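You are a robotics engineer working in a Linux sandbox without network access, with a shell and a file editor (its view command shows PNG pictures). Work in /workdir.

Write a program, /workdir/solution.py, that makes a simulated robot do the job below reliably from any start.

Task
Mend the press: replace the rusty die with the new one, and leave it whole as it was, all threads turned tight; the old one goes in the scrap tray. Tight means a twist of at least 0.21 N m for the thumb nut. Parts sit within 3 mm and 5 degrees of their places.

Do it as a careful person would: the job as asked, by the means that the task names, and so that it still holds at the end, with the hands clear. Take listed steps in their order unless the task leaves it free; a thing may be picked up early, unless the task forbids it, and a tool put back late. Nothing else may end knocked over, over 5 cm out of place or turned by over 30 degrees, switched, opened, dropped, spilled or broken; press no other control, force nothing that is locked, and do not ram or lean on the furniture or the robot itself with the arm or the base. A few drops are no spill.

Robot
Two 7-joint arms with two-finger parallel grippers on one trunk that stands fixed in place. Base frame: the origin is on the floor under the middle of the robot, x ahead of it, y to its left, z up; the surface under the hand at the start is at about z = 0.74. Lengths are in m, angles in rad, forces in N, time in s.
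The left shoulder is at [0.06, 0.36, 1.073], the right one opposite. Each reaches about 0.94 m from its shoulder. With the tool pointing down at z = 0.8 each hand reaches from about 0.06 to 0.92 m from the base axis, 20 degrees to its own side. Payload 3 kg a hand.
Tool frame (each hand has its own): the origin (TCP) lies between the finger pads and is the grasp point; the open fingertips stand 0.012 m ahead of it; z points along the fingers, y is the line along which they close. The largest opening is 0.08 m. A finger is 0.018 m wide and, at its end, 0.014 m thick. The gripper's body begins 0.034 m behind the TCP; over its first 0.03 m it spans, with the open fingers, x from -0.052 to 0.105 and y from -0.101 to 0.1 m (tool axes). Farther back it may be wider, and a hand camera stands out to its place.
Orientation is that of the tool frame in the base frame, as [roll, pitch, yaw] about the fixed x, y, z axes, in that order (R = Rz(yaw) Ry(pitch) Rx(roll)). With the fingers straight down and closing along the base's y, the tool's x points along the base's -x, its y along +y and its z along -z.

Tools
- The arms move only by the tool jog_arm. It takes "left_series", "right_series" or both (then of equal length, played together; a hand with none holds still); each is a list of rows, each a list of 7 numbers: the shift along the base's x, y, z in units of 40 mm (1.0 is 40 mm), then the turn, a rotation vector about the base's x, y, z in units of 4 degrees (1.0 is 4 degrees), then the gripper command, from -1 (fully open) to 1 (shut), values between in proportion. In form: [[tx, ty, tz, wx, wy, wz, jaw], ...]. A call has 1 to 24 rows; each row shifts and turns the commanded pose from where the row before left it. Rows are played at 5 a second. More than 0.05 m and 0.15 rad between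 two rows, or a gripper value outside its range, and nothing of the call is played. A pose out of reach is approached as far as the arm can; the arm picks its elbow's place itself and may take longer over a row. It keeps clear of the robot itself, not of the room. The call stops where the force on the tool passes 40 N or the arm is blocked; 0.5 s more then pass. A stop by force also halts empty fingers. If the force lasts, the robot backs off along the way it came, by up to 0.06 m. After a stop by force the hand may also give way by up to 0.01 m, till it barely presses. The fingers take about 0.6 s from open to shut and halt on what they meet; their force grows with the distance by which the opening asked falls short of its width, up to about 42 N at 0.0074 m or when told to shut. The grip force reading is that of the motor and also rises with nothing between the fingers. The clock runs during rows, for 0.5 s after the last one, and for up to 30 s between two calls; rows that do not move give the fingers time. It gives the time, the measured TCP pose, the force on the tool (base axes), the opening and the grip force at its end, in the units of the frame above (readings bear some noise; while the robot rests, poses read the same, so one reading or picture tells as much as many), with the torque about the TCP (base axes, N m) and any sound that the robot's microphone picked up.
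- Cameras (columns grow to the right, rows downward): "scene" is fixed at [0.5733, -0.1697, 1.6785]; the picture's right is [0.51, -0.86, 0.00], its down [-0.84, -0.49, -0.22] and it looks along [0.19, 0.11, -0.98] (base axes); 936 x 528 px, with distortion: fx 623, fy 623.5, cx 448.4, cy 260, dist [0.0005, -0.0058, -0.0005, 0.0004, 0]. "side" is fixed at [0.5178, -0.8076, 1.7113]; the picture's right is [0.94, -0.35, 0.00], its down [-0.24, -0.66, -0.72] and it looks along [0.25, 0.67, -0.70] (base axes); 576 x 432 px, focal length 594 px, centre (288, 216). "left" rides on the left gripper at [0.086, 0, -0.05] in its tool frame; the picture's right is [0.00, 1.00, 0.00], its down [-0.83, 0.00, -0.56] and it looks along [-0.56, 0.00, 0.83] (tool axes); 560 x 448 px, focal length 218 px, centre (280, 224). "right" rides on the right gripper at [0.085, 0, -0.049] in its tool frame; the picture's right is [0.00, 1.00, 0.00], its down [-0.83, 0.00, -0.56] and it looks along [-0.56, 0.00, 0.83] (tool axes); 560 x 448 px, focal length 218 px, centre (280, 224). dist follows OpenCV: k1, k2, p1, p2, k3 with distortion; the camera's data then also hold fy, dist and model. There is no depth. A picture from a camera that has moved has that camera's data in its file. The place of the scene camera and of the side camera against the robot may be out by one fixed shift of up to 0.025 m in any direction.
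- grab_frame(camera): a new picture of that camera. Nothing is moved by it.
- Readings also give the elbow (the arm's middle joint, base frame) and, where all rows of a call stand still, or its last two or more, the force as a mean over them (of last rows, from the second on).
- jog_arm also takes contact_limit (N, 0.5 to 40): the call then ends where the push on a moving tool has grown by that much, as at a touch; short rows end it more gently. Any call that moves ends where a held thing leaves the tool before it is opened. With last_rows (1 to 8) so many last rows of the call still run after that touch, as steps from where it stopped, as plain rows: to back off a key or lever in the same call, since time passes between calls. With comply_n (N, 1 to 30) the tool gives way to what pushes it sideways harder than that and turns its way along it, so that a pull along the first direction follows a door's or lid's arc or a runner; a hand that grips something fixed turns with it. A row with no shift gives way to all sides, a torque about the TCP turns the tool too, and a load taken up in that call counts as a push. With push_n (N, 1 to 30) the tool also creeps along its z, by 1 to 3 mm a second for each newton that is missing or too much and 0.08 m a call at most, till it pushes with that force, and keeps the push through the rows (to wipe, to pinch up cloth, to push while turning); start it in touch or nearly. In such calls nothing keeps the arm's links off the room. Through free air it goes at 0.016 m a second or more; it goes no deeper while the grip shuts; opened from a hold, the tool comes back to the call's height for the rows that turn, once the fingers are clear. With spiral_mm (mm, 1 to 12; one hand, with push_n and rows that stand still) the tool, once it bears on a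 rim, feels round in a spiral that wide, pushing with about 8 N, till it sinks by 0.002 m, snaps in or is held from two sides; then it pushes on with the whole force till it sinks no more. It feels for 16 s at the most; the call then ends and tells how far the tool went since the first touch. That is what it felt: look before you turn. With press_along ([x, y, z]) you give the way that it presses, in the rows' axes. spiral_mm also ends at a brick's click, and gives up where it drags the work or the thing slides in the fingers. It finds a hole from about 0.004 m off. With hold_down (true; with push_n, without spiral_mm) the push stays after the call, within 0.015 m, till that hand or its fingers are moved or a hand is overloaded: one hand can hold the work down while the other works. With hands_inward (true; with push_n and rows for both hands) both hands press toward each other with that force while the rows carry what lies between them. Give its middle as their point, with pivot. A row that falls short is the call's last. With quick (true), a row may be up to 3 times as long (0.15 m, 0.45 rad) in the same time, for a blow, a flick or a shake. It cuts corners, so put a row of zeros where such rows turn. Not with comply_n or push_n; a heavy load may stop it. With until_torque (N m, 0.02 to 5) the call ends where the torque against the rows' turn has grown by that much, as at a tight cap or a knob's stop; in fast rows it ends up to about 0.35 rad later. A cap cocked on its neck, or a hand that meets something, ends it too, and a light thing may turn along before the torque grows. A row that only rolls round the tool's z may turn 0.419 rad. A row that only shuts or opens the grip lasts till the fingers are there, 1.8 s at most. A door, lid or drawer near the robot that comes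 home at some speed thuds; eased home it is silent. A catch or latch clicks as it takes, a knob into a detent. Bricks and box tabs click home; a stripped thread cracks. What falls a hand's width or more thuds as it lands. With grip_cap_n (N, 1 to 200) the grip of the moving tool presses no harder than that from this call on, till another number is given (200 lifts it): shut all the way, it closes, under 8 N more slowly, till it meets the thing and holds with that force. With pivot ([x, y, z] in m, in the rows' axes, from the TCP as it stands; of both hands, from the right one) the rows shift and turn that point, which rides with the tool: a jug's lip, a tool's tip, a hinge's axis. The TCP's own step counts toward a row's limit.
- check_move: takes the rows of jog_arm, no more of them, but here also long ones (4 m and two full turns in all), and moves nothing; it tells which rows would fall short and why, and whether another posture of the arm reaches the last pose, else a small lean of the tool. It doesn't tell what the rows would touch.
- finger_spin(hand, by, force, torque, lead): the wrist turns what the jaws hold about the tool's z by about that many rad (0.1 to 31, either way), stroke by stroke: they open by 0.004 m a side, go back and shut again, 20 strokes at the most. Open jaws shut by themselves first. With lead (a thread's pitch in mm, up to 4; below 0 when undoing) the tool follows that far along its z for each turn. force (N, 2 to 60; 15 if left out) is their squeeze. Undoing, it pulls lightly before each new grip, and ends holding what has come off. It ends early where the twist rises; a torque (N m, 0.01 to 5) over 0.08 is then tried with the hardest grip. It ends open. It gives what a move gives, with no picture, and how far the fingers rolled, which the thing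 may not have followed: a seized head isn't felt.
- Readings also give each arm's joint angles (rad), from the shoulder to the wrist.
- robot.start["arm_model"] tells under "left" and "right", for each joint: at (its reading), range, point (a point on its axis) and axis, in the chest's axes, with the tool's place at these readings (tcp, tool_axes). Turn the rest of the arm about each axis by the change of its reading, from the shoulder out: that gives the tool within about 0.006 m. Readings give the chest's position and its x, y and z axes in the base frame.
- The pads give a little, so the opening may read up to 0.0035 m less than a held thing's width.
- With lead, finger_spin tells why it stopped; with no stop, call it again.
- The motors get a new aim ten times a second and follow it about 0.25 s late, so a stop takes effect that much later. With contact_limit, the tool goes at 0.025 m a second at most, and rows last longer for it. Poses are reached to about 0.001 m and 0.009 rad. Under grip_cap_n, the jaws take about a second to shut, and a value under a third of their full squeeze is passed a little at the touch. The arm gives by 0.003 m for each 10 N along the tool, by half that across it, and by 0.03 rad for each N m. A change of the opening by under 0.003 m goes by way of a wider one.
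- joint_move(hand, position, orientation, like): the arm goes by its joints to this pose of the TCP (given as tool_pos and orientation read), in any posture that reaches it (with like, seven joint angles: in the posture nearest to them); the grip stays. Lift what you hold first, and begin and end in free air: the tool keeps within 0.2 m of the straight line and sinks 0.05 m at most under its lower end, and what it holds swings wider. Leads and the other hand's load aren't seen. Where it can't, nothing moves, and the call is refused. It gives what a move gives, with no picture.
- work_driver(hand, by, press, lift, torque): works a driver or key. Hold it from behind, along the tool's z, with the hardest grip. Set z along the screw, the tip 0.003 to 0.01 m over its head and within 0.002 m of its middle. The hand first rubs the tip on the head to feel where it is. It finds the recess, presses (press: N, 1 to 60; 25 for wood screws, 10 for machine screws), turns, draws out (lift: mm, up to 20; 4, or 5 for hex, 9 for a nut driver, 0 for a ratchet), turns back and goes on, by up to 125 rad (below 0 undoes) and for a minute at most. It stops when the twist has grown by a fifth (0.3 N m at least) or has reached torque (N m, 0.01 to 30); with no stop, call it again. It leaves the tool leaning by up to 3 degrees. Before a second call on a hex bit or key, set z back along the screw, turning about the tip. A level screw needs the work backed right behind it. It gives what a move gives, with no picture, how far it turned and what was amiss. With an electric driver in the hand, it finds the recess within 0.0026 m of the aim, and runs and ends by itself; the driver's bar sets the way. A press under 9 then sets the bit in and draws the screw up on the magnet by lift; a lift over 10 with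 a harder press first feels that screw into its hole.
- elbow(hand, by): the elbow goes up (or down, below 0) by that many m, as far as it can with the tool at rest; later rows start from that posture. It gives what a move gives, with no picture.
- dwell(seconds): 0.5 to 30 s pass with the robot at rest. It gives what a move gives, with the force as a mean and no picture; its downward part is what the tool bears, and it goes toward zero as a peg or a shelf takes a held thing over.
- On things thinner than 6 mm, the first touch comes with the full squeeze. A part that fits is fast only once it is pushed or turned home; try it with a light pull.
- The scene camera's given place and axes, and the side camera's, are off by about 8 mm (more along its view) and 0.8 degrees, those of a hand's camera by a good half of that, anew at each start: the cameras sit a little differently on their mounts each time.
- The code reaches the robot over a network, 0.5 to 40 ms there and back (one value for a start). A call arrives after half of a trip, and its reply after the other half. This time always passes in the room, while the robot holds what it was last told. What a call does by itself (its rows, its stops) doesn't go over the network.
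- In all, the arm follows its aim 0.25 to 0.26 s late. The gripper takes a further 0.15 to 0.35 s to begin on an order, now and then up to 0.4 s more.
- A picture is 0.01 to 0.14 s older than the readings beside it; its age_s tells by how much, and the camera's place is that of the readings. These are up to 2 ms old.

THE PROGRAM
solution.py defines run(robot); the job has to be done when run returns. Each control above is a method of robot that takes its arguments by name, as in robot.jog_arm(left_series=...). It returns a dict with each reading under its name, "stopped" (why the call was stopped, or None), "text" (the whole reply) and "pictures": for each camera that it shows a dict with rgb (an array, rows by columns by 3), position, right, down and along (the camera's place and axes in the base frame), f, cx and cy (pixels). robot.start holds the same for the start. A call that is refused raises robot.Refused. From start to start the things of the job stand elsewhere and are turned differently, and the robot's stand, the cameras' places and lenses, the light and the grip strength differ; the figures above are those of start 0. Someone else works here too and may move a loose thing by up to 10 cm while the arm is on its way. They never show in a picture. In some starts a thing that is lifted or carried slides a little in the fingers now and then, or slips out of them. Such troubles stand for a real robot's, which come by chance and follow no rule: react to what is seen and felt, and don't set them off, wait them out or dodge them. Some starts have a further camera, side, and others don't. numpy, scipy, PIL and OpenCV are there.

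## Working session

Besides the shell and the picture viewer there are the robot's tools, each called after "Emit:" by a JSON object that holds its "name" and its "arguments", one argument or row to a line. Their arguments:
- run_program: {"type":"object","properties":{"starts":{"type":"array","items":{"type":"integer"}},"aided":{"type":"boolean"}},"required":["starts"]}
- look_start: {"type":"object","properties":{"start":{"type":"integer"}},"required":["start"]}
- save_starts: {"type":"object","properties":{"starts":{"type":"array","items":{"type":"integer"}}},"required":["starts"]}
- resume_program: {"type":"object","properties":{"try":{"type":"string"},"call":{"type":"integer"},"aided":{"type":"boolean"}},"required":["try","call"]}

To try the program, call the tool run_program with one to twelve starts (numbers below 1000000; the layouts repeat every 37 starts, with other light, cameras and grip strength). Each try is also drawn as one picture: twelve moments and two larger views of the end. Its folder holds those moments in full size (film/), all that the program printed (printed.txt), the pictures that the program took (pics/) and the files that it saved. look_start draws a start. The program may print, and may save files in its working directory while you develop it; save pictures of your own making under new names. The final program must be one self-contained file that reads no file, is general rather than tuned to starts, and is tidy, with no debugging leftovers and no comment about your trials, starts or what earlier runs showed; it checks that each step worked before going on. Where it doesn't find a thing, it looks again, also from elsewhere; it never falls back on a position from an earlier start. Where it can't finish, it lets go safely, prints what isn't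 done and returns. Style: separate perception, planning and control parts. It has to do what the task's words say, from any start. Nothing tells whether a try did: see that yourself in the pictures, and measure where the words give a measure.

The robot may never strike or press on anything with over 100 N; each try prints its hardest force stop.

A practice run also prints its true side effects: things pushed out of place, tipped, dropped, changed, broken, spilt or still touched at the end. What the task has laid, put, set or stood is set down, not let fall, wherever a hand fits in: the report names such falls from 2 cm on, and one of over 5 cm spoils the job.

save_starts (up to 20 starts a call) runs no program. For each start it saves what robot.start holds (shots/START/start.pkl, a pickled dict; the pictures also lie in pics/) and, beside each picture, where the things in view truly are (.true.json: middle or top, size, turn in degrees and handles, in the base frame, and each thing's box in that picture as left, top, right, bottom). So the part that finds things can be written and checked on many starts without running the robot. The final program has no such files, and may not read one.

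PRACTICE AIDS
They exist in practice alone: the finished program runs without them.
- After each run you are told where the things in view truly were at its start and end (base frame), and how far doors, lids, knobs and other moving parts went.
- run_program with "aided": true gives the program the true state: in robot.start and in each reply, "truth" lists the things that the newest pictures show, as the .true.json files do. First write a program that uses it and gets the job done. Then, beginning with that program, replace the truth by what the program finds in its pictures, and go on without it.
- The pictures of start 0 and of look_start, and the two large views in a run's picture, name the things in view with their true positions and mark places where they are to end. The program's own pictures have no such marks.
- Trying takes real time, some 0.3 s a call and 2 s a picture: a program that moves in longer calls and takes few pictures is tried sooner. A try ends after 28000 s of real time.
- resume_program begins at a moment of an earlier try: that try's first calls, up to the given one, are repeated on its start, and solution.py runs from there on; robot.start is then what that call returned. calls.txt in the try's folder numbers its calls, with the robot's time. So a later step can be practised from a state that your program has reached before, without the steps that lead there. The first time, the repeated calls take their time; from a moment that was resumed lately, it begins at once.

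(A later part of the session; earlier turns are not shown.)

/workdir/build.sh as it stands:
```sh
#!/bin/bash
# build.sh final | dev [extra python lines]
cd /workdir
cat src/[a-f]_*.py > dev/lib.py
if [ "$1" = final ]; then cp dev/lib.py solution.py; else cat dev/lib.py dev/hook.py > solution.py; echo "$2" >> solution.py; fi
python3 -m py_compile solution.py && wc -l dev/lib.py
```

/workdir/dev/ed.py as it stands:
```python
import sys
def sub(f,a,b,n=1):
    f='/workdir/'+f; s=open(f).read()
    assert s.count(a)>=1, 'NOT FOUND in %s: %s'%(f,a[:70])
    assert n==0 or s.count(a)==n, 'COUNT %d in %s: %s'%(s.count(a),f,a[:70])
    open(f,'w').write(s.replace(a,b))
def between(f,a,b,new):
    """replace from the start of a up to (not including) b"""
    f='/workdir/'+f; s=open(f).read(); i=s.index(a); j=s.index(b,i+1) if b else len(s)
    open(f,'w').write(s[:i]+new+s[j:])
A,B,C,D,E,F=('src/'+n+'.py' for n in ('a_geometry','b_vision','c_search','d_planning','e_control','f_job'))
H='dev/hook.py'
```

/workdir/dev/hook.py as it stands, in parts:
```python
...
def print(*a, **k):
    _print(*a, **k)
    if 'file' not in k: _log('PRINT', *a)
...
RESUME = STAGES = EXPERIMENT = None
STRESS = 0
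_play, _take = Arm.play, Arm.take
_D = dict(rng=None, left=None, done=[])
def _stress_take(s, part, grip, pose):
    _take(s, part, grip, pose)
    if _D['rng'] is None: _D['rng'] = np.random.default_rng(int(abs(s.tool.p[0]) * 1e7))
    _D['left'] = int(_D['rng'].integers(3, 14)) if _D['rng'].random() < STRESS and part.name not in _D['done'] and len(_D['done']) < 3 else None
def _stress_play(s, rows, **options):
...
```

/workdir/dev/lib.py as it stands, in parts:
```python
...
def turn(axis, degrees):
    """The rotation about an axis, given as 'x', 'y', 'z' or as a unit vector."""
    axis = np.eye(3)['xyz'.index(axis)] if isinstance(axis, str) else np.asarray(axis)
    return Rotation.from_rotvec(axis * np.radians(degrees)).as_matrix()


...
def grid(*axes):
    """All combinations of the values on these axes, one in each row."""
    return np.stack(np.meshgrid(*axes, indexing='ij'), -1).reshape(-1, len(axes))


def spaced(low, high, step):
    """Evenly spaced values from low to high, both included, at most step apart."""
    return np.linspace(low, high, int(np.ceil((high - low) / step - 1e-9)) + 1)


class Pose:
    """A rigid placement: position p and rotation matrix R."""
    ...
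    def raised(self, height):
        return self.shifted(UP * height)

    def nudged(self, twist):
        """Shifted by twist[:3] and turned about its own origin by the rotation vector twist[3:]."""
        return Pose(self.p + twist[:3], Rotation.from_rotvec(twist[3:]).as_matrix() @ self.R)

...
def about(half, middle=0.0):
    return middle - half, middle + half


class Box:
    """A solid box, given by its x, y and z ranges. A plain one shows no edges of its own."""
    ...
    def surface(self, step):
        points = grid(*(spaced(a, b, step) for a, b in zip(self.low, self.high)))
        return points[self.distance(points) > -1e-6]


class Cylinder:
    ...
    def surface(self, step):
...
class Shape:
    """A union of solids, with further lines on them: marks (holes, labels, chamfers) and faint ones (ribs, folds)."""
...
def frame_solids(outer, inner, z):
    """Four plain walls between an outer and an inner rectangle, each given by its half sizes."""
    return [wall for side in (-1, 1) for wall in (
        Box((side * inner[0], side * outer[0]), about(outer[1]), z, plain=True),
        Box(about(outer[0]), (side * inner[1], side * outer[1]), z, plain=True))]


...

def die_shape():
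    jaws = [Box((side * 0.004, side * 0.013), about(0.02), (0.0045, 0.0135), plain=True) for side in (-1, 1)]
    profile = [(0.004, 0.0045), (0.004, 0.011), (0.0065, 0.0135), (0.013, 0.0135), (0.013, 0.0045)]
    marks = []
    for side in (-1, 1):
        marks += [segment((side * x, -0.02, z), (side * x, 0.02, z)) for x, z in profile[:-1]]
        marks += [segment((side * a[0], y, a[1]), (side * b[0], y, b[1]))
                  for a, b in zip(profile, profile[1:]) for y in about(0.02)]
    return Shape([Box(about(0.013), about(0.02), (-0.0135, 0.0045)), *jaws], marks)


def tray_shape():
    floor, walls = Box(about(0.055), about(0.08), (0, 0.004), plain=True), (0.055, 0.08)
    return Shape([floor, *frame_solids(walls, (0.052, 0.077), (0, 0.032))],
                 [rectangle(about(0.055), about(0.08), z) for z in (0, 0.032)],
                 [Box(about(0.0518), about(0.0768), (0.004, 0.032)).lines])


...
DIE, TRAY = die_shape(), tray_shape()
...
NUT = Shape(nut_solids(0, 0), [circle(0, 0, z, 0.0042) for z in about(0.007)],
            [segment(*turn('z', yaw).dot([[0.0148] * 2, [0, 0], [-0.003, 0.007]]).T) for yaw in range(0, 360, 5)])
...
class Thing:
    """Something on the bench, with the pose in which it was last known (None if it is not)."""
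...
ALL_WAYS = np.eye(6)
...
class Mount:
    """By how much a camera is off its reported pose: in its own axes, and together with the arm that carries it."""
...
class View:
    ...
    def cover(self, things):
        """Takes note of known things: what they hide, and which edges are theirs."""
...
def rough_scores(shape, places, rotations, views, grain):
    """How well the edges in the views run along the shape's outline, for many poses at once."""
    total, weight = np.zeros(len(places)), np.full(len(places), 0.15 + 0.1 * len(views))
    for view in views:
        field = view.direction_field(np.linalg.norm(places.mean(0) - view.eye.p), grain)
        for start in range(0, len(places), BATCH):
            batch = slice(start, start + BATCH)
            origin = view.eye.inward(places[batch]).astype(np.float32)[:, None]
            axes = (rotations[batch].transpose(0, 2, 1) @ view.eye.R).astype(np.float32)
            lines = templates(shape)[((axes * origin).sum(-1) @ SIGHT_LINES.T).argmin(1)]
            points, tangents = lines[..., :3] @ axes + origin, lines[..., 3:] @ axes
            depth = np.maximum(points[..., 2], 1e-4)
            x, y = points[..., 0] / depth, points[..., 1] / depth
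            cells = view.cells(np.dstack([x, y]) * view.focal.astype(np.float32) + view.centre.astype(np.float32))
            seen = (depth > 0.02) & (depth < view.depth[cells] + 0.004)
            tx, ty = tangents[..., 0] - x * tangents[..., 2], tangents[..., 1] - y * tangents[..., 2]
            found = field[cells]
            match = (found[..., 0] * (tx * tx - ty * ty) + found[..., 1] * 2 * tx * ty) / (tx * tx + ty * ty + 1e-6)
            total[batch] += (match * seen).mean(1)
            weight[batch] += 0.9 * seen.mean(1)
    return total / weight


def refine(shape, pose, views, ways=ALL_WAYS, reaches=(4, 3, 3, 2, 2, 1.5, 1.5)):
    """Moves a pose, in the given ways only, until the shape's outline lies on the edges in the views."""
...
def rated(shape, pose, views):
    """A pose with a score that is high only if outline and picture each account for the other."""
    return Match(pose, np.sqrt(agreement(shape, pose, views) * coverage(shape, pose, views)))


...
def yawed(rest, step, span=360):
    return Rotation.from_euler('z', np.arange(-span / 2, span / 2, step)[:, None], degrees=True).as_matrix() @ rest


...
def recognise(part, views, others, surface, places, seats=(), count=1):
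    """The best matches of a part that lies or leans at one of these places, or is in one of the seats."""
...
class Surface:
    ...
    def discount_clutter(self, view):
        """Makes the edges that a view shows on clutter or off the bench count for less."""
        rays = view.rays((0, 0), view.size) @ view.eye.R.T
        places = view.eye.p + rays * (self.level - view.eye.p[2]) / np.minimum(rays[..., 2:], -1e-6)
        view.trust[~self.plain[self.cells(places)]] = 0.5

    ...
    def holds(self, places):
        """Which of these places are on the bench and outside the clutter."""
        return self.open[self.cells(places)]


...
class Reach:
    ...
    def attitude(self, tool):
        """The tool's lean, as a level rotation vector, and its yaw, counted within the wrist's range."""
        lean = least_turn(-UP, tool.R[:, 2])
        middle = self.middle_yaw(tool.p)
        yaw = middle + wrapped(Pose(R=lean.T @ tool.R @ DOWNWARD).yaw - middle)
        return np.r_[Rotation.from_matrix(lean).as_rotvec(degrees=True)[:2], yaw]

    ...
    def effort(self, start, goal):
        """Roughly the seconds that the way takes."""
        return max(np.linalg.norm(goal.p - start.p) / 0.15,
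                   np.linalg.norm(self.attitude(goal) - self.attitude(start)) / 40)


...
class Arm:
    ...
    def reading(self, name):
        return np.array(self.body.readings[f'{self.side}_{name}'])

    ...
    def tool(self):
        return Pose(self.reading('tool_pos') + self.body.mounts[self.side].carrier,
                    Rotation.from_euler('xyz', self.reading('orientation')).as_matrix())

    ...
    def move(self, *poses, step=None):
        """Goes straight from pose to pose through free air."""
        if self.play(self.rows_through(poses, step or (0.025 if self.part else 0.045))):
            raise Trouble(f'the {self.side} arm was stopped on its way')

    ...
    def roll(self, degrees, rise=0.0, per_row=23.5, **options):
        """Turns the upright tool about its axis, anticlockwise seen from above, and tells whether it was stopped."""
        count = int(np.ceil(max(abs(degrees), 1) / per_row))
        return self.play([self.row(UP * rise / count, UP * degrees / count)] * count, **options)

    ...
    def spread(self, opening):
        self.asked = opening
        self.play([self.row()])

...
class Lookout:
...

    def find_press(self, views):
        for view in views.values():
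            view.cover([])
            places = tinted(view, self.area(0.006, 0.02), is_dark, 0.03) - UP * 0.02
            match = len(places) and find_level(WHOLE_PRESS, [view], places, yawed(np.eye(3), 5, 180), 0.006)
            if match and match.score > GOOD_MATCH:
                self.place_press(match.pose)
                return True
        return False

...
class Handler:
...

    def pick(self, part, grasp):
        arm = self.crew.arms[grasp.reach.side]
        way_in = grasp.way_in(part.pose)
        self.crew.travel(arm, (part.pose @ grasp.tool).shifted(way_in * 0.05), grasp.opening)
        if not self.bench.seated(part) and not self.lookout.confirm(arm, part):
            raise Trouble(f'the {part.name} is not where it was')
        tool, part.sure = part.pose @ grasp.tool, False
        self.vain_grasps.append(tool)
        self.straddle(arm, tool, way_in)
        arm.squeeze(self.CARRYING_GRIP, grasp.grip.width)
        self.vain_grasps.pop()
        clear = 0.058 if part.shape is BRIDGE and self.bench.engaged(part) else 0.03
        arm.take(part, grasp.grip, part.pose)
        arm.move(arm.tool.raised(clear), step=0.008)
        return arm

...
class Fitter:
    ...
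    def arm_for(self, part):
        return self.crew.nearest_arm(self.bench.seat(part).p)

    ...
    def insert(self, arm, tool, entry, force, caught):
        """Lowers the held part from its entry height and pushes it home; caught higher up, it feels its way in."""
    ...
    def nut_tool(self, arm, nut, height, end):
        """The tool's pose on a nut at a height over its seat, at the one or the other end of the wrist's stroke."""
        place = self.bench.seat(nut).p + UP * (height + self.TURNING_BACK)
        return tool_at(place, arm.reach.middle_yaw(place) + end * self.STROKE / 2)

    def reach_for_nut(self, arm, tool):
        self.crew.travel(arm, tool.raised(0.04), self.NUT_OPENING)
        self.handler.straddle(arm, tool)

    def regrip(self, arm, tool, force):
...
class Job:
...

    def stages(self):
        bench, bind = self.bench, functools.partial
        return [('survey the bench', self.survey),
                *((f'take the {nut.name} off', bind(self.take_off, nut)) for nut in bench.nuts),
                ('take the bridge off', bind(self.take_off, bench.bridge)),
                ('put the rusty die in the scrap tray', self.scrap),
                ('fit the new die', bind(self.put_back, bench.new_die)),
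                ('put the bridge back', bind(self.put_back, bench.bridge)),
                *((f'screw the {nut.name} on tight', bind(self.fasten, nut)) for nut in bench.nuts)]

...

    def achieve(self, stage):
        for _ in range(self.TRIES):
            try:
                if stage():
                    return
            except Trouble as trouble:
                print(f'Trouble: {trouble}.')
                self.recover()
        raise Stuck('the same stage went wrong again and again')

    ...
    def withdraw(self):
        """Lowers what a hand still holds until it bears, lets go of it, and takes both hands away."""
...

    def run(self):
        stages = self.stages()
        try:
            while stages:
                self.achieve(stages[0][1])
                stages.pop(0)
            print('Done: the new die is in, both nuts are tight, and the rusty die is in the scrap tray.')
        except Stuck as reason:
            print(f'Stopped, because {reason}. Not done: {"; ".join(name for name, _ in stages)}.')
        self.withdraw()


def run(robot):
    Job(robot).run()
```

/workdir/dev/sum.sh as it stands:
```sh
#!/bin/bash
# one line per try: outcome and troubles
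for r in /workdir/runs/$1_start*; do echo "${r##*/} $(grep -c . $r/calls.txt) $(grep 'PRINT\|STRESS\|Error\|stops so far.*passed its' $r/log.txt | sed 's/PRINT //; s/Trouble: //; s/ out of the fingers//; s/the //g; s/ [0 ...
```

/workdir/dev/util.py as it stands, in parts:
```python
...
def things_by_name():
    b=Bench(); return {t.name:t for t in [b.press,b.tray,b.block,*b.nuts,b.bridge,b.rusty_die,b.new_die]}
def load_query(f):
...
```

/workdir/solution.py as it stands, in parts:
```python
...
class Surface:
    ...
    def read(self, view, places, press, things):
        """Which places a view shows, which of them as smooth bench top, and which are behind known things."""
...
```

```bash
cd /workdir && cat > dev/t17.py <<'EOF'
from util import *
import multiprocessing as mp
cv2.setNumThreads(1)
def one(f):
    q=pickle.load(open(f,'rb'))
    names=[o[0] for o in q['others']]; P={o[0]:Pose(o[1],o[2]) for o in q['others']}
    seat=P['press']@Pose((0,0,0.0255))
    if any(np.linalg.norm(np.array(x['centre'])[:2]-seat.p[:2])<0.04 and x['centre'][2]>0.755 and ('die' in x['name'] or 'bridge' in x['name']) for x in q['truth']): return None
    if any(np.linalg.norm(p.p[:2]-seat.p[:2])<0.04 for n,p in P.items() if n!='press'): return None
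    if np.linalg.norm(q['places'].mean(0)[:2]-seat.p[:2])>0.16: return None
    q=load_query(f); vs=q['views']
    for v in vs: v.cover(q['others']); q['surface'].discount_clutter(v)
    ms=[rated(DIE,refine(DIE,seat.raised(h),vs,ALL_WAYS[:,:3]),vs) for h in (0,0.008)]
    r=recognise(things_by_name()['new die'],vs,q['others']+[Thing('x',DIE,Pose(x['centre'],turn('z',x['yaw']+90))) for x in q['truth'] if x['name']=='new die'],q['surface'],seat.p*[1,1,0]+grid(*[spaced(-.03,.03,.004)]*2,[0.755]),[seat,seat.raised(.008)])
    return '%s n %d far %d seat %s best %s'%(f[5:-8],len(vs),len(q['places'])>6000,[round(float(m.score),2) for m in ms],[(round(float(m.score),2),round(float(m.rival),2),((m.pose.p-seat.p)*1000).round().tolist(),round(m.pose.tilt)) for m in r])
if __name__=='__main__':
    with mp.Pool(2) as p:
        for s in p.imap(one,sorted(glob.glob('runs/02[69]*/q*rec.pkl'))):
            if s: print(s,flush=True)
EOF
OMP_NUM_THREADS=1 timeout 550 python3 dev/t17.py
```

```text
multiprocessing.pool.RemoteTraceback: 
"""
Traceback (most recent call last):
  File "/workdir/dev/t17.py", line 8, in one
    if any(np.linalg.norm(np.array(x['centre'])[:2]-seat.p[:2])<0.04 and x['centre'][2]>0.755 and ('die' in x['name'] or 'bridge' in x['name']) for x in q['truth']): return None
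       ~~~^^^^^^^^^^^^^^^^^^^^^^^^^^^^^^^^^^^^^^^^^^^^^^^^^^^^^^^^^^^^^^^^^^^^^^^^^^^^^^^^^^^^^^^^^^^^^^^^^^^^^^^^^^^^^^^^^^^^^^^^^^^^^^^^^^^^^^^^^^^^^^^^^^^^^^^^^^
  File "/workdir/dev/t17.py", line 8, in <genexpr>
    if any(np.linalg.norm(np.array(x['centre'])[:2]-seat.p[:2])<0.04 and x['centre'][2]>0.755 and ('die' in x['name'] or 'bridge' in x['name']) for x in q['truth']): return None
                                   ~^^^^^^^^^^
KeyError: 'centre'
"""

The above exception was the direct cause of the following exception:

Traceback (most recent call last):
  File "/workdir/dev/t17.py", line 18, in <module>
    for s in p.imap(one,sorted(glob.glob('runs/02[69]*/q*rec.pkl'))):
             ~~~~~~^^^^^^^^^^^^^^^^^^^^^^^^^^^^^^^^^^^^^^^^^^^^^^^^^
KeyError: 'centre'
```

```bash
cd /workdir && sed -i "s/^    names=\[o\[0\]/    q['truth']=[x for x in q['truth'] if 'centre' in x]; names=[o[0]/" dev/t17.py && OMP_NUM_THREADS=1 timeout 550 python3 dev/t17.py
```

```text
026_start17/q0210 n 2 far 0 seat [0.18, 0.16] best [(0.29, 0.27, [-10.0, 11.0, 11.0], 103)]
026_start30/q0177 n 2 far 0 seat [0.08, 0.23] best [(0.27, 0.26, [10.0, -34.0, 22.0], 0)]
026_start33/q0178 n 2 far 0 seat [0.11, 0.15] best [(0.32, 0.32, [-2.0, -14.0, 9.0], 0)]
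026_start34/q0182 n 2 far 0 seat [0.28, 0.21] best [(0.33, 0.31, [-9.0, -6.0, 17.0], 140)]
026_start34/q0188 n 3 far 0 seat [0.16, 0.14] best [(0.26, 0.26, [-14.0, -8.0, 9.0], 90)]
026_start34/q0204 n 2 far 0 seat [0.09, 0.08] best [(0.41, 0.37, [9.0, 25.0, 21.0], 138)]
026_start34/q0227 n 2 far 0 seat [0.0, 0.0] best [(0.26, 0.25, [2.0, -26.0, 9.0], 90)]
026_start37/q0175 n 2 far 0 seat [0.19, 0.22] best [(0.28, 0.27, [8.0, 0.0, 13.0], 76)]
026_start37/q0181 n 3 far 0 seat [0.17, 0.17] best [(0.23, 0.23, [4.0, 0.0, -0.0], 0)]
026_start37/q0219 n 2 far 0 seat [0.09, 0.09] best [(0.23, 0.19, [-12.0, -15.0, 9.0], 0)]
026_start42/q0201 n 2 far 0 seat [0.09, 0.11] best [(0.28, 0.27, [13.0, 5.0, -1.0], 90)]
026_start42/q0228 n 2 far 0 seat [0.34, 0.26] best [(0.41, 0.38, [-18.0, -14.0, 15.0], 28)]
026_start42/q0234 n 3 far 0 seat [0.18, 0.21] best [(0.24, 0.23, [-2.0, 1.0, 7.0], 17)]
026_start60/q0258 n 2 far 0 seat [0.0, 0.0] best [(0.16, 0.14, [-13.0, -27.0, 13.0], 157)]
026_start60/q0292 n 2 far 0 seat [0.1, 0.21] best [(0.34, 0.27, [-9.0, -13.0, 9.0], 90)]
026_start63/q0192 n 2 far 0 seat [0.19, 0.23] best [(0.31, 0.31, [-7.0, -15.0, 12.0], 52)]
029_start74/q0212 n 2 far 0 seat [0.11, 0.16] best [(0.23, 0.22, [8.0, -5.0, 13.0], 23)]
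029_start76/q0174 n 2 far 0 seat [0.22, 0.19] best [(0.28, 0.25, [23.0, -6.0, 9.0], 90)]
029_start78/q0203 n 2 far 0 seat [0.1, 0.19] best [(0.23, 0.23, [10.0, -1.0, 12.0], 47)]
029_start78/q0220 n 2 far 0 seat [0.22, 0.16] best [(0.33, 0.3, [-10.0, -3.0, 7.0], 40)]
029_start79/q0256 n 2 far 0 seat [0.11, 0.19] best [(0.28, 0.26, [9.0, 5.0, 9.0], 90)]
029_start79/q0285 n 3 far 0 seat [0.19, 0.23] best [(0.3, 0.24, [-8.0, 1.0, 9.0], 90)]
029_start79/q0302 n 2 far 0 seat [0.14, 0.17] best [(0.31, 0.31, [-0.0, -9.0, 9.0], 107)]
029_start79/q0309 n 3 far 0 seat [0.18, 0.16] best [(0.23, 0.22, [-5.0, 8.0, 11.0], 67)]
029_start79/q0318 n 3 far 1 seat [0.43, 0.31] best [(0.55, 0.47, [-1.0, 1.0, 8.0], 69)]
029_start79/q0338 n 2 far 0 seat [0.12, 0.19] best [(0.32, 0.28, [-16.0, 22.0, 14.0], 156)]
029_start79/q0890 n 3 far 0 seat [0.17, 0.14] best [(0.23, 0.22, [-18.0, 13.0, 15.0], 156)]
029_start80/q0179 n 2 far 0 seat [0.32, 0.22] best [(0.35, 0.34, [-11.0, -3.0, 7.0], 50)]
029_start80/q0200 n 2 far 0 seat [0.13, 0.22] best [(0.22, 0.21, [34.0, -18.0, 9.0], 0)]
029_start81/q0154 n 2 far 0 seat [0.17, 0.15] best [(0.28, 0.27, [6.0, 17.0, 12.0], 112)]
029_start82/q0175 n 2 far 0 seat [0.12, 0.15] best [(0.32, 0.28, [-17.0, 17.0, 16.0], 159)]
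029_start82/q0195 n 2 far 0 seat [0.01, 0.0] best [(0.23, 0.21, [38.0, -28.0, 9.0], 0)]
029_start82/q0222 n 2 far 0 seat [0.06, 0.15] best [(0.37, 0.34, [-3.0, -14.0, 9.0], 0)]
029_start83/q0188 n 2 far 0 seat [0.13, 0.18] best [(0.29, 0.29, [-17.0, -15.0, 15.0], 130)]
029_start84/q0160 n 2 far 0 seat [0.17, 0.17] best [(0.36, 0.35, [-3.0, 5.0, 5.0], 67)]
```

```bash
cd /workdir && ./build.sh dev "STRESS=0.35"
```

```text
2038 dev/lib.py
```

Emit:
{"name": "run_program", "arguments": {
  "starts": [86,87,88,89,90,91,92,93,94,95,96,97],
  "aided": true
}}

```text
start 86: the program ran to its end; ended at 950 s after 489 calls; force stops 0; side effects: none; picture: runs/032_start86/film.png
truly, at the start (base frame, m): new die middle [0.699, -0.224, 0.753], turned 46.0 degrees; punch bridge middle [0.768, -0.015, 0.807], turned -90.0 degrees; thumb nut middle [0.768, 0.043, 0.815], turned -90.0 degrees; thumb nut middle [0.768, -0.073, 0.815], turned -90.0 degrees; rusty die middle [0.768, -0.015, 0.765], turned -90.0 degrees; former scrap top [0.828, 0.255, 0.744], turned -90.0 degrees; kitting block middle [0.818, -0.265, 0.749], turned -90.0 degrees
truly, at the end (base frame, m): new die middle [0.768, -0.015, 0.765], turned 90.0 degrees; punch bridge middle [0.768, -0.015, 0.807], turned -90.0 degrees; thumb nut middle [0.768, 0.043, 0.815], turned -94.0 degrees; thumb nut middle [0.768, -0.073, 0.815], turned -104.0 degrees; rusty die middle [0.838, 0.254, 0.757], turned -90.0 degrees; former scrap top [0.828, 0.255, 0.744], turned -90.0 degrees
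Trouble: the left thumb nut slipped out of the fingers.
Trouble: the left thumb nut slipped out of the fingers.
Trouble: the bridge slipped out of the fingers.
Trouble: the rusty die slipped out of the fingers.
Done: the new die is in, both nuts are tight, and the rusty die is in the scrap tray.

start 87: the program ran to its end; ended at 927 s after 452 calls; force stops 0; side effects: none; picture: runs/032_start87/film.png
truly, at the start (base frame, m): new die middle [0.859, -0.068, 0.753], turned -164.0 degrees; punch bridge middle [0.768, 0.035, 0.807], turned -90.0 degrees; thumb nut middle [0.768, 0.093, 0.815], turned -90.0 degrees; thumb nut middle [0.768, -0.023, 0.815], turned -90.0 degrees; rusty die middle [0.768, 0.035, 0.765], turned -90.0 degrees; former scrap top [0.828, 0.305, 0.744], turned -90.0 degrees; kitting block middle [0.818, -0.215, 0.749], turned -90.0 degrees; scrap tray middle [0.828, 0.305, 0.756], turned -90.0 degrees
truly, at the end (base frame, m): new die middle [0.768, 0.035, 0.765], turned -90.0 degrees; punch bridge middle [0.768, 0.035, 0.807], turned -90.0 degrees; thumb nut middle [0.768, 0.093, 0.815], turned -43.0 degrees; thumb nut middle [0.768, -0.023, 0.815], turned -29.0 degrees; rusty die middle [0.826, 0.305, 0.757], turned -90.0 degrees; former scrap top [0.828, 0.305, 0.744], turned -90.0 degrees; scrap tray middle [0.828, 0.305, 0.756], turned -90.0 degrees
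Trouble: the bridge slipped out of the fingers.
Trouble: the new die slipped out of the fingers.
Trouble: the left thumb nut is not where it was.
Done: the new die is in, both nuts are tight, and the rusty die is in the scrap tray.

start 88: the program ran to its end; ended at 777 s after 397 calls; force stops 0; side effects: none; picture: runs/032_start88/film.png
truly, at the start (base frame, m): new die middle [0.829, -0.144, 0.753], turned -166.0 degrees; punch bridge middle [0.768, -0.015, 0.807], turned -90.0 degrees; thumb nut middle [0.768, 0.043, 0.815], turned -90.0 degrees; thumb nut middle [0.768, -0.073, 0.815], turned -90.0 degrees; rusty die middle [0.768, -0.015, 0.765], turned -90.0 degrees; former scrap top [0.828, 0.255, 0.744], turned -90.0 degrees; kitting block middle [0.818, -0.265, 0.749], turned -90.0 degrees; scrap tray middle [0.828, 0.255, 0.756], turned -90.0 degrees
truly, at the end (base frame, m): new die middle [0.768, -0.015, 0.765], turned -90.0 degrees; punch bridge middle [0.768, -0.015, 0.807], turned -90.0 degrees; thumb nut middle [0.768, 0.043, 0.815], turned -49.0 degrees; thumb nut middle [0.768, -0.073, 0.815], turned -62.0 degrees; rusty die middle [0.828, 0.255, 0.757], turned -91.0 degrees; former scrap top [0.828, 0.255, 0.744], turned -90.0 degrees
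Trouble: the rusty die slipped out of the fingers.
Trouble: the new die slipped out of the fingers.
Trouble: the bridge is not where it was.
Done: the new die is in, both nuts are tight, and the rusty die is in the scrap tray.

start 89: the program ran to its end; ended at 739 s after 399 calls; force stops 0; side effects: none; picture: runs/032_start89/film.png
truly, at the start (base frame, m): new die middle [0.883, -0.303, 0.753], turned -46.0 degrees; punch bridge middle [0.768, -0.015, 0.807], turned -90.0 degrees; thumb nut middle [0.768, 0.043, 0.815], turned -90.0 degrees; thumb nut middle [0.768, -0.073, 0.815], turned -90.0 degrees; rusty die middle [0.768, -0.015, 0.765], turned -90.0 degrees; former scrap top [0.828, 0.255, 0.744], turned -90.0 degrees; scrap tray middle [0.828, 0.255, 0.756], turned -90.0 degrees; kitting block middle [0.818, -0.265, 0.749], turned -90.0 degrees
truly, at the end (base frame, m): new die middle [0.768, -0.016, 0.765], turned -90.0 degrees; punch bridge middle [0.768, -0.016, 0.807], turned -90.0 degrees; thumb nut middle [0.768, 0.043, 0.815], turned -67.0 degrees; thumb nut middle [0.768, -0.073, 0.815], turned -126.0 degrees; rusty die middle [0.828, 0.255, 0.757], turned -90.0 degrees; former scrap top [0.828, 0.255, 0.744], turned -90.0 degrees
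Trouble: the left thumb nut slipped out of the fingers.
Trouble: the bridge slipped out of the fingers.
Done: the new die is in, both nuts are tight, and the rusty die is in the scrap tray.

start 90: the program ran to its end; ended at 847 s after 452 calls; force stops 0; side effects: none; picture: runs/032_start90/film.png
truly, at the start (base frame, m): new die middle [0.773, -0.344, 0.753], turned -4.0 degrees; punch bridge middle [0.768, -0.015, 0.807], turned -90.0 degrees; thumb nut middle [0.768, 0.043, 0.815], turned -90.0 degrees; thumb nut middle [0.768, -0.073, 0.815], turned -90.0 degrees; rusty die middle [0.768, -0.015, 0.765], turned -90.0 degrees; former scrap top [0.828, 0.255, 0.744], turned -90.0 degrees; scrap tray middle [0.828, 0.255, 0.756], turned -90.0 degrees; kitting block middle [0.818, -0.265, 0.749], turned -90.0 degrees
truly, at the end (base frame, m): new die middle [0.768, -0.015, 0.765], turned 90.0 degrees; punch bridge middle [0.768, -0.015, 0.807], turned -90.0 degrees; thumb nut middle [0.768, 0.043, 0.815], turned -66.0 degrees; thumb nut middle [0.768, -0.073, 0.815], turned -127.0 degrees; rusty die middle [0.827, 0.255, 0.757], turned -90.0 degrees; former scrap top [0.828, 0.255, 0.744], turned -90.0 degrees
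Trouble: the bridge slipped out of the fingers.
Trouble: the rusty die is not where it was.
Trouble: the new die slipped out of the fingers.
Done: the new die is in, both nuts are tight, and the rusty die is in the scrap tray.

start 91: the program ran to its end; ended at 694 s after 375 calls; force stops 0; side effects: none; picture: runs/032_start91/film.png
truly, at the start (base frame, m): new die middle [0.685, 0.025, 0.753], turned 45.0 degrees; punch bridge middle [0.768, -0.015, 0.807], turned -90.0 degrees; thumb nut middle [0.768, 0.043, 0.815], turned -90.0 degrees; thumb nut middle [0.768, -0.073, 0.815], turned -90.0 degrees; rusty die middle [0.768, -0.015, 0.765], turned -90.0 degrees; former scrap top [0.828, 0.255, 0.744], turned -90.0 degrees; scrap tray middle [0.828, 0.255, 0.756], turned -90.0 degrees
truly, at the end (base frame, m): new die middle [0.768, -0.015, 0.765], turned 90.0 degrees; punch bridge middle [0.768, -0.015, 0.807], turned -90.0 degrees; thumb nut middle [0.768, 0.043, 0.815], turned -110.0 degrees; thumb nut middle [0.768, -0.073, 0.815], turned -65.0 degrees; rusty die middle [0.827, 0.256, 0.757], turned -51.0 degrees; former scrap top [0.828, 0.255, 0.744], turned -90.0 degrees
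Trouble: the left thumb nut slipped out of the fingers.
Done: the new die is in, both nuts are tight, and the rusty die is in the scrap tray.

start 92: the program ran to its end; ended at 704 s after 366 calls; force stops 0; side effects: none; picture: runs/032_start92/film.png
truly, at the start (base frame, m): new die middle [0.727, -0.186, 0.753], turned -5.0 degrees; punch bridge middle [0.768, -0.015, 0.807], turned -90.0 degrees; thumb nut middle [0.768, 0.043, 0.815], turned -90.0 degrees; thumb nut middle [0.768, -0.073, 0.815], turned -90.0 degrees; rusty die middle [0.768, -0.015, 0.765], turned -90.0 degrees; former scrap top [0.828, 0.255, 0.744], turned -90.0 degrees; kitting block middle [0.791, -0.239, 0.749], turned -77.0 degrees
truly, at the end (base frame, m): new die middle [0.768, -0.015, 0.765], turned 90.0 degrees; punch bridge middle [0.768, -0.015, 0.807], turned -90.0 degrees; thumb nut middle [0.768, 0.043, 0.815], turned -89.0 degrees; thumb nut middle [0.768, -0.073, 0.815], turned -151.0 degrees; rusty die middle [0.828, 0.256, 0.757], turned -130.0 degrees; former scrap top [0.828, 0.255, 0.744], turned -90.0 degrees
Trouble: the bridge slipped out of the fingers.
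Done: the new die is in, both nuts are tight, and the rusty die is in the scrap tray.

start 93: the program ran to its end; ended at 727 s after 374 calls; force stops 0; side effects: none; picture: runs/032_start93/film.png
truly, at the start (base frame, m): new die middle [0.699, -0.208, 0.753], turned -165.0 degrees; punch bridge middle [0.768, -0.015, 0.807], turned -90.0 degrees; thumb nut middle [0.768, 0.043, 0.815], turned -90.0 degrees; thumb nut middle [0.768, -0.073, 0.815], turned -90.0 degrees; rusty die middle [0.768, -0.015, 0.765], turned -90.0 degrees; former scrap top [0.828, 0.255, 0.744], turned -90.0 degrees; kitting block middle [0.818, -0.265, 0.749], turned -90.0 degrees; press leaflet middle [1.012, -0.106, 0.873], turned -80.0 degrees; scrap tray middle [0.828, 0.255, 0.756], turned -90.0 degrees
truly, at the end (base frame, m): new die middle [0.768, -0.016, 0.765], turned -90.0 degrees; punch bridge middle [0.768, -0.015, 0.807], turned -90.0 degrees; thumb nut middle [0.768, 0.043, 0.815], turned -81.0 degrees; thumb nut middle [0.768, -0.073, 0.815], turned -143.0 degrees; rusty die middle [0.827, 0.255, 0.757], turned -130.0 degrees; former scrap top [0.828, 0.255, 0.744], turned -90.0 degrees
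Trouble: the bridge slipped out of the fingers.
Done: the new die is in, both nuts are tight, and the rusty die is in the scrap tray.

start 94: the program ran to its end; ended at 740 s after 388 calls; force stops 0; side effects: none; picture: runs/032_start94/film.png
truly, at the start (base frame, m): new die middle [0.725, -0.204, 0.753], turned -14.0 degrees; punch bridge middle [0.768, -0.015, 0.807], turned -90.0 degrees; thumb nut middle [0.768, 0.043, 0.815], turned -90.0 degrees; thumb nut middle [0.768, -0.073, 0.815], turned -90.0 degrees; rusty die middle [0.768, -0.015, 0.765], turned -90.0 degrees; former scrap top [0.828, 0.255, 0.744], turned -90.0 degrees; scrap tray middle [0.828, 0.255, 0.756], turned -90.0 degrees
truly, at the end (base frame, m): new die middle [0.768, -0.015, 0.765], turned 90.0 degrees; punch bridge middle [0.768, -0.015, 0.807], turned -90.0 degrees; thumb nut middle [0.768, 0.043, 0.815], turned -92.0 degrees; thumb nut middle [0.768, -0.073, 0.815], turned -4.0 degrees; rusty die middle [0.827, 0.255, 0.757], turned -90.0 degrees; former scrap top [0.828, 0.255, 0.744], turned -90.0 degrees
Trouble: the bridge slipped out of the fingers.
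Trouble: the new die slipped out of the fingers.
Trouble: the right thumb nut slipped out of the fingers.
Done: the new die is in, both nuts are tight, and the rusty die is in the scrap tray.

start 95: the program ran to its end; ended at 710 s after 397 calls; force stops 0; side effects: none; picture: runs/032_start95/film.png
truly, at the start (base frame, m): new die middle [0.691, -0.169, 0.753], turned 145.0 degrees; punch bridge middle [0.768, -0.115, 0.807], turned -90.0 degrees; thumb nut middle [0.768, -0.057, 0.815], turned -90.0 degrees; thumb nut middle [0.768, -0.173, 0.815], turned -90.0 degrees; rusty die middle [0.768, -0.115, 0.765], turned -90.0 degrees; former scrap top [0.828, 0.155, 0.744], turned -90.0 degrees; scrap tray middle [0.828, 0.155, 0.756], turned -90.0 degrees
truly, at the end (base frame, m): punch bridge middle [0.768, -0.116, 0.807], turned -90.0 degrees; thumb nut middle [0.768, -0.057, 0.815], turned -78.0 degrees; thumb nut middle [0.768, -0.173, 0.815], turned -53.0 degrees; rusty die middle [0.826, 0.156, 0.757], turned -130.0 degrees; former scrap top [0.828, 0.155, 0.744], turned -90.0 degrees; kitting block middle [0.818, -0.365, 0.749], turned -90.0 degrees
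Trouble: the bridge slipped out of the fingers.
Trouble: the new die slipped out of the fingers.
Done: the new die is in, both nuts are tight, and the rusty die is in the scrap tray.

start 96: the program ran to its end; ended at 891 s after 478 calls; force stops 0; side effects: none; picture: runs/032_start96/film.png
truly, at the start (base frame, m): new die middle [0.9, -0.315, 0.753], turned -160.0 degrees; punch bridge middle [0.768, -0.015, 0.807], turned -90.0 degrees; thumb nut middle [0.768, 0.043, 0.815], turned -90.0 degrees; thumb nut middle [0.768, -0.073, 0.815], turned -90.0 degrees; rusty die middle [0.768, -0.015, 0.765], turned -90.0 degrees; former scrap top [0.828, 0.255, 0.744], turned -90.0 degrees; kitting block middle [0.818, -0.265, 0.749], turned -90.0 degrees
truly, at the end (base frame, m): new die middle [0.768, -0.015, 0.765], turned 90.0 degrees; punch bridge middle [0.768, -0.015, 0.807], turned -90.0 degrees; thumb nut middle [0.768, 0.043, 0.815], turned -67.0 degrees; thumb nut middle [0.768, -0.073, 0.815], turned -125.0 degrees; rusty die middle [0.827, 0.254, 0.757], turned -130.0 degrees; former scrap top [0.828, 0.255, 0.744], turned -90.0 degrees
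Trouble: the bridge slipped out of the fingers.
Trouble: the new die slipped out of the fingers.
Trouble: the new die slipped out of the fingers.
Trouble: the new die slipped out of the fingers.
Trouble: the right thumb nut slipped out of the fingers.
Done: the new die is in, both nuts are tight, and the rusty die is in the scrap tray.

start 97: the program ran to its end; ended at 674 s after 370 calls; force stops 0; side effects: none; picture: runs/032_start97/film.png
truly, at the start (base frame, m): new die middle [0.753, -0.173, 0.753], turned -145.0 degrees; punch bridge middle [0.768, -0.015, 0.807], turned -90.0 degrees; thumb nut middle [0.768, 0.043, 0.815], turned -90.0 degrees; thumb nut middle [0.768, -0.073, 0.815], turned -90.0 degrees; rusty die middle [0.768, -0.015, 0.765], turned -90.0 degrees; former scrap top [0.828, 0.255, 0.744], turned -90.0 degrees; scrap tray middle [0.828, 0.255, 0.756], turned -90.0 degrees; kitting block middle [0.818, -0.265, 0.749], turned -90.0 degrees
truly, at the end (base frame, m): new die middle [0.768, -0.015, 0.765], turned -90.0 degrees; punch bridge middle [0.768, -0.015, 0.807], turned -90.0 degrees; thumb nut middle [0.768, 0.043, 0.815], turned -55.0 degrees; thumb nut middle [0.768, -0.073, 0.815], turned -105.0 degrees; rusty die middle [0.83, 0.255, 0.757], turned -90.0 degrees; former scrap top [0.828, 0.255, 0.744], turned -90.0 degrees
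Done: the new die is in, both nuts are tight, and the rusty die is in the scrap tray.
```

```bash
cd /workdir && tail -3 runs/032_start97/calls.txt && ls runs/032_start97/state* | tail -1 && cat > /tmp/x.py <<'EOF'
import glob as _g
RESUME=sorted(_g.glob('/workdir/runs/032_start97/state*.pkl'))[-1]
def EXPERIMENT(job):
    b,f=job.bench,job.fitter
    for nut in b.nuts: nut.pose=b.seat(nut)
    for nut,way in zip(b.nuts,(1,1)):
        arm=f.arm_for(nut)
        t=f.nut_tool(arm,nut,0,0)
        f.reach_for_nut(arm,t); f.regrip(arm,t,40)
        out=[]
        for k in range(16):
            arm.roll(way*2,per_row=1); out.append('%.0f:%.2f'%(arm.yaw-arm.reach.attitude(t)[2],arm.reading('ft_torque')[2]))
        print(nut.name,way,' '.join(out))
        arm.spread(0.041); arm.move(arm.tool.raised(0.05))
    job.withdraw()
EOF
./build.sh dev "$(cat /tmp/x.py)"
```

```text
368 669.7 s jog_arm
369 669.7 s grab_frame
370 674.0 s jog_arm
runs/032_start97/state0293.pkl
2038 dev/lib.py
```

Emit:
{"name": "resume_program", "arguments": {
  "try": "032_start97",
  "call": 370,
  "aided": true
}}

```text
start 97: the program ran to its end; ended at 735 s after 46 calls; force stops 0; side effects: none; picture: runs/033_start97/film.png
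truly, at the start (base frame, m): new die middle [0.753, -0.173, 0.753], turned -145.0 degrees; punch bridge middle [0.768, -0.015, 0.807], turned -90.0 degrees; thumb nut middle [0.768, 0.043, 0.815], turned -90.0 degrees; thumb nut middle [0.768, -0.073, 0.815], turned -90.0 degrees; rusty die middle [0.768, -0.015, 0.765], turned -90.0 degrees; former scrap top [0.828, 0.255, 0.744], turned -90.0 degrees; scrap tray middle [0.828, 0.255, 0.756], turned -90.0 degrees; kitting block middle [0.818, -0.265, 0.749], turned -90.0 degrees
truly, at the end (base frame, m): new die middle [0.768, -0.015, 0.765], turned -90.0 degrees; punch bridge middle [0.768, -0.015, 0.807], turned -90.0 degrees; thumb nut middle [0.768, 0.043, 0.815], turned -24.0 degrees; thumb nut middle [0.768, -0.073, 0.815], turned -99.0 degrees; rusty die middle [0.83, 0.255, 0.757], turned -90.0 degrees; former scrap top [0.828, 0.255, 0.744], turned -90.0 degrees
right thumb nut 1 1:-0.33 3:-0.46 6:-0.26 8:-0.33 9:-0.19 12:-0.26 14:-0.24 16:-0.11 18:-0.05 20:-0.03 22:0.16 24:-0.20 26:-0.31 27:-0.30 29:-0.40 31:-0.33
left thumb nut 1 1:-0.37 3:-0.42 5:-0.28 7:-0.29 9:-0.29 12:-0.06 14:0.00 16:-0.11 18:-0.06 20:-0.13 22:-0.05 24:-0.04 26:-0.05 28:0.02 30:0.05 32:-0.01
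```

```bash
cd /workdir && awk -F'[][ ]' '$2>=355 && $2<=368' runs/032_start97/moves.txt | cut -c1-150; cat runs/033_start97/printed.txt | tail -5
```

```text
[355 651.7] jog_arm l 1  [0.7681, 0.0425, 0.8236] [0.4, 0.0, 0.2] [-0.02, -0.01, 0.01] 0.0408 0.0 q 0.2 1.1 0.4 1.0 -0.4 1.1 -2.0 
[356 654.2] jog_arm l 10  [0.7682, 0.0423, 0.8242] [0.1, -0.8, -0.3] [0.03, 0.02, -0.03] 0.0408 0.0 q 0.5 1.1 -0.2 1.1 0.2 1.0 1.6 
[357 655.0] jog_arm l 1  [0.7691, 0.0427, 0.8224] [0.1, -0.2, 0.1] [0.0, -0.03, 0.01] 0.0408 0.1 q 0.5 1.1 -0.2 1.0 0.2 1.0 1.6 
[358 656.3] jog_arm l 1 {'grip_cap_n': 32} [0.7683, 0.043, 0.8222] [-3.5, 0.3, -0.4] [0.03, 0.14, -0.01] 0.0289 29.4 q 0.5 1.1 -0.2 1.0 0.2 1.0 1.6 
[359 657.6] jog_arm l 4  [0.7684, 0.0431, 0.8222] [-3.9, 0.8, 1.4] [0.07, 0.11, 0.31] 0.0284 28.4 q 0.5 1.1 -0.2 1.0 0.2 1.0 1.3 
[360 659.0] jog_arm l 4  [0.7692, 0.0434, 0.8222] [-2.6, 1.6, 0.9] [-0.03, 0.02, 0.3] 0.0291 31.2 q 0.5 1.1 -0.1 1.0 0.1 1.0 1.1 
[361 660.4] jog_arm l 4  [0.7695, 0.0431, 0.8222] [-2.3, 0.3, 0.7] [-0.15, -0.06, 0.14] 0.0285 28.4 q 0.5 1.1 -0.1 1.0 0.1 1.0 0.8 
[362 661.7] jog_arm l 4  [0.7687, 0.0428, 0.8223] [0.8, -0.8, 0.6] [-0.01, -0.04, 0.23] 0.0292 31.9 q 0.4 1.1 -0.0 1.1 0.0 1.0 0.5 
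[363 663.0] jog_arm l 4  [0.7686, 0.0427, 0.8223] [-2.6, -2.1, 0.3] [0.01, 0.05, 0.24] 0.0287 29.0 q 0.4 1.1 0.0 1.0 -0.0 1.0 0.3 
[364 664.3] jog_arm l 4  [0.7689, 0.0424, 0.8223] [-1.9, -2.4, 0.3] [0.15, -0.11, 0.19] 0.0295 31.3 q 0.4 1.1 0.1 1.1 -0.1 1.0 0.0 
[365 665.6] jog_arm l 4  [0.769, 0.0419, 0.8227] [-1.7, -4.0, 0.7] [-0.02, 0.05, 0.37] 0.0286 28.5 q 0.4 1.1 0.1 1.0 -0.1 1.0 -0.3 
[366 667.0] jog_arm l 4  [0.7687, 0.0418, 0.8227] [-3.7, -3.7, 0.8] [0.04, -0.12, 0.22] 0.0291 31.5 q 0.3 1.1 0.2 1.0 -0.2 1.0 -0.5 
[367 668.4] jog_arm l 1  [0.7694, 0.0432, 0.8226] [0.1, 0.0, 0.0] [0.0, 0.01, 0.0] 0.0414 0.0 q 0.3 1.1 0.2 1.0 -0.2 1.0 -0.5 
[368 669.7] jog_arm l 4  [0.7698, 0.0423, 0.8711] [0.6, 0.0, -1.5] [0.01, -0.05, 0.0] 0.0414 0.1 q 0.3 1.0 0.2 1.1 -0.1 1.1 -0.5 
right thumb nut 1 1:-0.33 3:-0.46 6:-0.26 8:-0.33 9:-0.19 12:-0.26 14:-0.24 16:-0.11 18:-0.05 20:-0.03 22:0.16 24:-0.20 26:-0.31 27:-0.30 29:-0.40 31:-0.33
left thumb nut 1 1:-0.37 3:-0.42 5:-0.28 7:-0.29 9:-0.29 12:-0.06 14:0.00 16:-0.11 18:-0.06 20:-0.13 22:-0.05 24:-0.04 26:-0.05 28:0.02 30:0.05 32:-0.01
```

```bash
cd /workdir && ./build.sh final && awk 'length>120{print FILENAME": "FNR": "length": "$0}' src/*.py; python3 - <<'EOF'
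import re,ast,collections
s=open('/workdir/solution.py').read(); t=ast.parse(s)
words=collections.Counter(re.findall(r'[A-Za-z_]\w*',s))
names=set()
for n in ast.walk(t):
    if isinstance(n,(ast.FunctionDef,ast.ClassDef)): names.add(n.name)
    if isinstance(n,ast.Name) and isinstance(n.ctx,ast.Store): names.add(n.id)
    if isinstance(n,ast.Attribute) and isinstance(n.ctx,ast.Store): names.add(n.attr)
    if isinstance(n,ast.arg): names.add(n.arg)
    if isinstance(n,ast.alias): names.add(n.asname or n.name)
print('once:',[n for n in names if words[n]<2])
for f in ast.walk(t):
    if isinstance(f,ast.FunctionDef):
        st={n.id for n in ast.walk(f) if isinstance(n,ast.Name) and isinstance(n.ctx,ast.Store)}|{a.arg for a in f.args.args}
        ld={n.id for n in ast.walk(f) if isinstance(n,ast.Name) and isinstance(n.ctx,ast.Load)}
        u=st-ld-{'_','self'}
        if u: print('unused in',f.name,u)
print('no docstring:',[f.name for f in ast.walk(t) if isinstance(f,(ast.FunctionDef,ast.ClassDef)) and not ast.get_docstring(f) and f.end_lineno-f.lineno>7])
L=s.split('\n')
for i,l in enumerate(L):
    if l.startswith(('def ','class ','@','# ===')) and not L[i-1].startswith('@'):
        k=0
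        while L[i-1-k]=='': k+=1
        if k!=2: print('blank',i+1,k,l[:50])
EOF
```

```text
2038 dev/lib.py
src/b_vision.py: 63: 123:         columns, rows = np.meshgrid(*((np.arange(a, b) - c) / f for a, b, c, f in zip(low, high, self.centre, self.focal)))
src/c_search.py: 57: 124:         mounts = {camera: Mount(Pose().nudged(off[:6]), off[6:]) for camera, off in zip(cameras, values[4:].reshape(-1, 9))}
src/c_search.py: 167: 121:     return [yawed(rest, step, 360 if abs(rest[2, 2]) < 1 else step if part.shape is NUT else 180) for rest in part.rests]
src/d_planning.py: 178: 121:             return penalty + 0.08 * reach.effort(chosen[-1] if chosen else start, tool) - min(spread, 0.55 * count + 0.4)
src/f_job.py: 240: 121:         """Stands the held part on one of the spots, lets go once it is felt to bear, and tells whether that was done."""
once: ['__matmul__']
unused in is_red {'blue'}
unused in edges {'eye'}
no docstring: ['die_shape', '__init__', '__init__', '__init__', 'find_press', 'pick', 'stages', 'achieve', 'run']
blank 18 1 # ================================================
blank 1279 1 # ================================================
blank 1281 1 class Trouble(Exception):
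blank 1454 1 class Crew:
```

```bash
cd /workdir && cat > /tmp/e6.py <<'EOF'
import sys; sys.path.insert(0,'/workdir/dev')
from ed import *
sub(B,'''        columns, rows = np.meshgrid(*((np.arange(a, b) - c) / f for a, b, c, f in zip(low, high, self.centre, self.focal)))
''','''        columns, rows = np.meshgrid(*((np.arange(low[k], high[k]) - self.centre[k]) / self.focal[k] for k in (0, 1)))
''')
sub(C,'''        mounts = {camera: Mount(Pose().nudged(off[:6]), off[6:]) for camera, off in zip(cameras, values[4:].reshape(-1, 9))}
        return press.nudged(np.r_[values[:3], 0, 0, values[3]]), mounts
''','''        mounts = [Mount(Pose().nudged(off[:6]), off[6:]) for off in values[4:].reshape(-1, 9)]
        return press.nudged(np.r_[values[:3], 0, 0, values[3]]), dict(zip(cameras, mounts))
''')
sub(C,'''    return [yawed(rest, step, 360 if abs(rest[2, 2]) < 1 else step if part.shape is NUT else 180) for rest in part.rests]
''','''    upright_span = step if part.shape is NUT else 180
    return [yawed(rest, step, 360 if abs(rest[2, 2]) < 1 else upright_span) for rest in part.rests]
''')
sub(C,'''    for view in views:
        view.cover(others)
        surface.discount''','''    if not surface.holds(places).any():
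        return []
    for view in views:
        view.cover(others)
        surface.discount''')
sub(D,'''            return penalty + 0.08 * reach.effort(chosen[-1] if chosen else start, tool) - min(spread, 0.55 * count + 0.4)
''','''            return penalty + 0.08 * reach.effort([start, *chosen][-1], tool) - min(spread, 0.55 * count + 0.4)
''')
sub(F,'"""Stands the held part on one of the spots, lets go once it is felt to bear, and tells whether that was done."""','"""Stands the held part on one of the spots, lets go once it bears, and tells whether that was done."""')
sub(F,'''    def find_press(self, views):
''','''    def find_press(self, views):
        """Seeks the press among the dark things in each view in turn, and tells whether it was found."""
''')
sub(F,'''    def pick(self, part, grasp):
''','''    def pick(self, part, grasp):
        """Takes a part, once a last look shows it still in its place, lifts it clear and gives the arm that has it."""
''')
sub(F,'''    def stages(self):
''','''    def stages(self):
        """The name of each stage, and a function that has one go at it and tells whether it is done."""
''')
sub(F,'''    def achieve(self, stage):
''','''    def achieve(self, stage):
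        """Repeats a stage until it is done, and clears up after each trouble."""
''')
sub(F,'''    def run(self):
        stages''','''    def run(self):
        """Goes through the stages. Whatever stops them, it tells what is left undone and lets go safely."""
        stages''')
sub(F,'''        except Stuck as reason:
            print(f'Stopped, because {reason}. Not done''','''        except Exception as reason:
            print(f'Stopped: {reason}. Not done''')
sub(A,'''def die_shape():
''','''def die_shape():
    """A block with a chamfered groove along its top."""
''')
sub(A,'''def tray_shape():
    floor, walls = Box(about(0.055), about(0.08), (0, 0.004), plain=True), (0.055, 0.08)
    return Shape([floor, *frame_solids(walls, (0.052, 0.077), (0, 0.032))],''','''def tray_shape():
    floor = Box(about(0.055), about(0.08), (0, 0.004), plain=True)
    return Shape([floor, *frame_solids((0.055, 0.08), (0.052, 0.077), (0, 0.032))],''')
sub(E,"control\n\nclass Trouble","control\n\n\nclass Trouble")
sub(F,"the job\n\nclass Crew","the job\n\n\nclass Crew")
import glob
fs=sorted(glob.glob('/workdir/src/[a-f]_*.py'))
for i,f in enumerate(fs):
    s=open(f).read().strip('\n')+'\n'
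    open(f,'w').write(('\n\n' if i else '')+s)
sub(H,"_D['rng'].random() < STRESS and part.name not in _D['done'] and len(_D['done']) < 3","_D['rng'].random() < STRESS and (ONLY in part.name if ONLY else part.name not in _D['done']) and len(_D['done']) < (4 if ONLY else 3)")
sub(H,"STRESS = 0\n","STRESS = 0; ONLY = None\n")
EOF
python3 /tmp/e6.py && ./build.sh dev "STRESS=0.6; ONLY='nut'" && awk 'length>120' dev/lib.py; sed -i 's/Done: .\*/Done: .*/' dev/sum.sh
```

```text
2050 dev/lib.py
```

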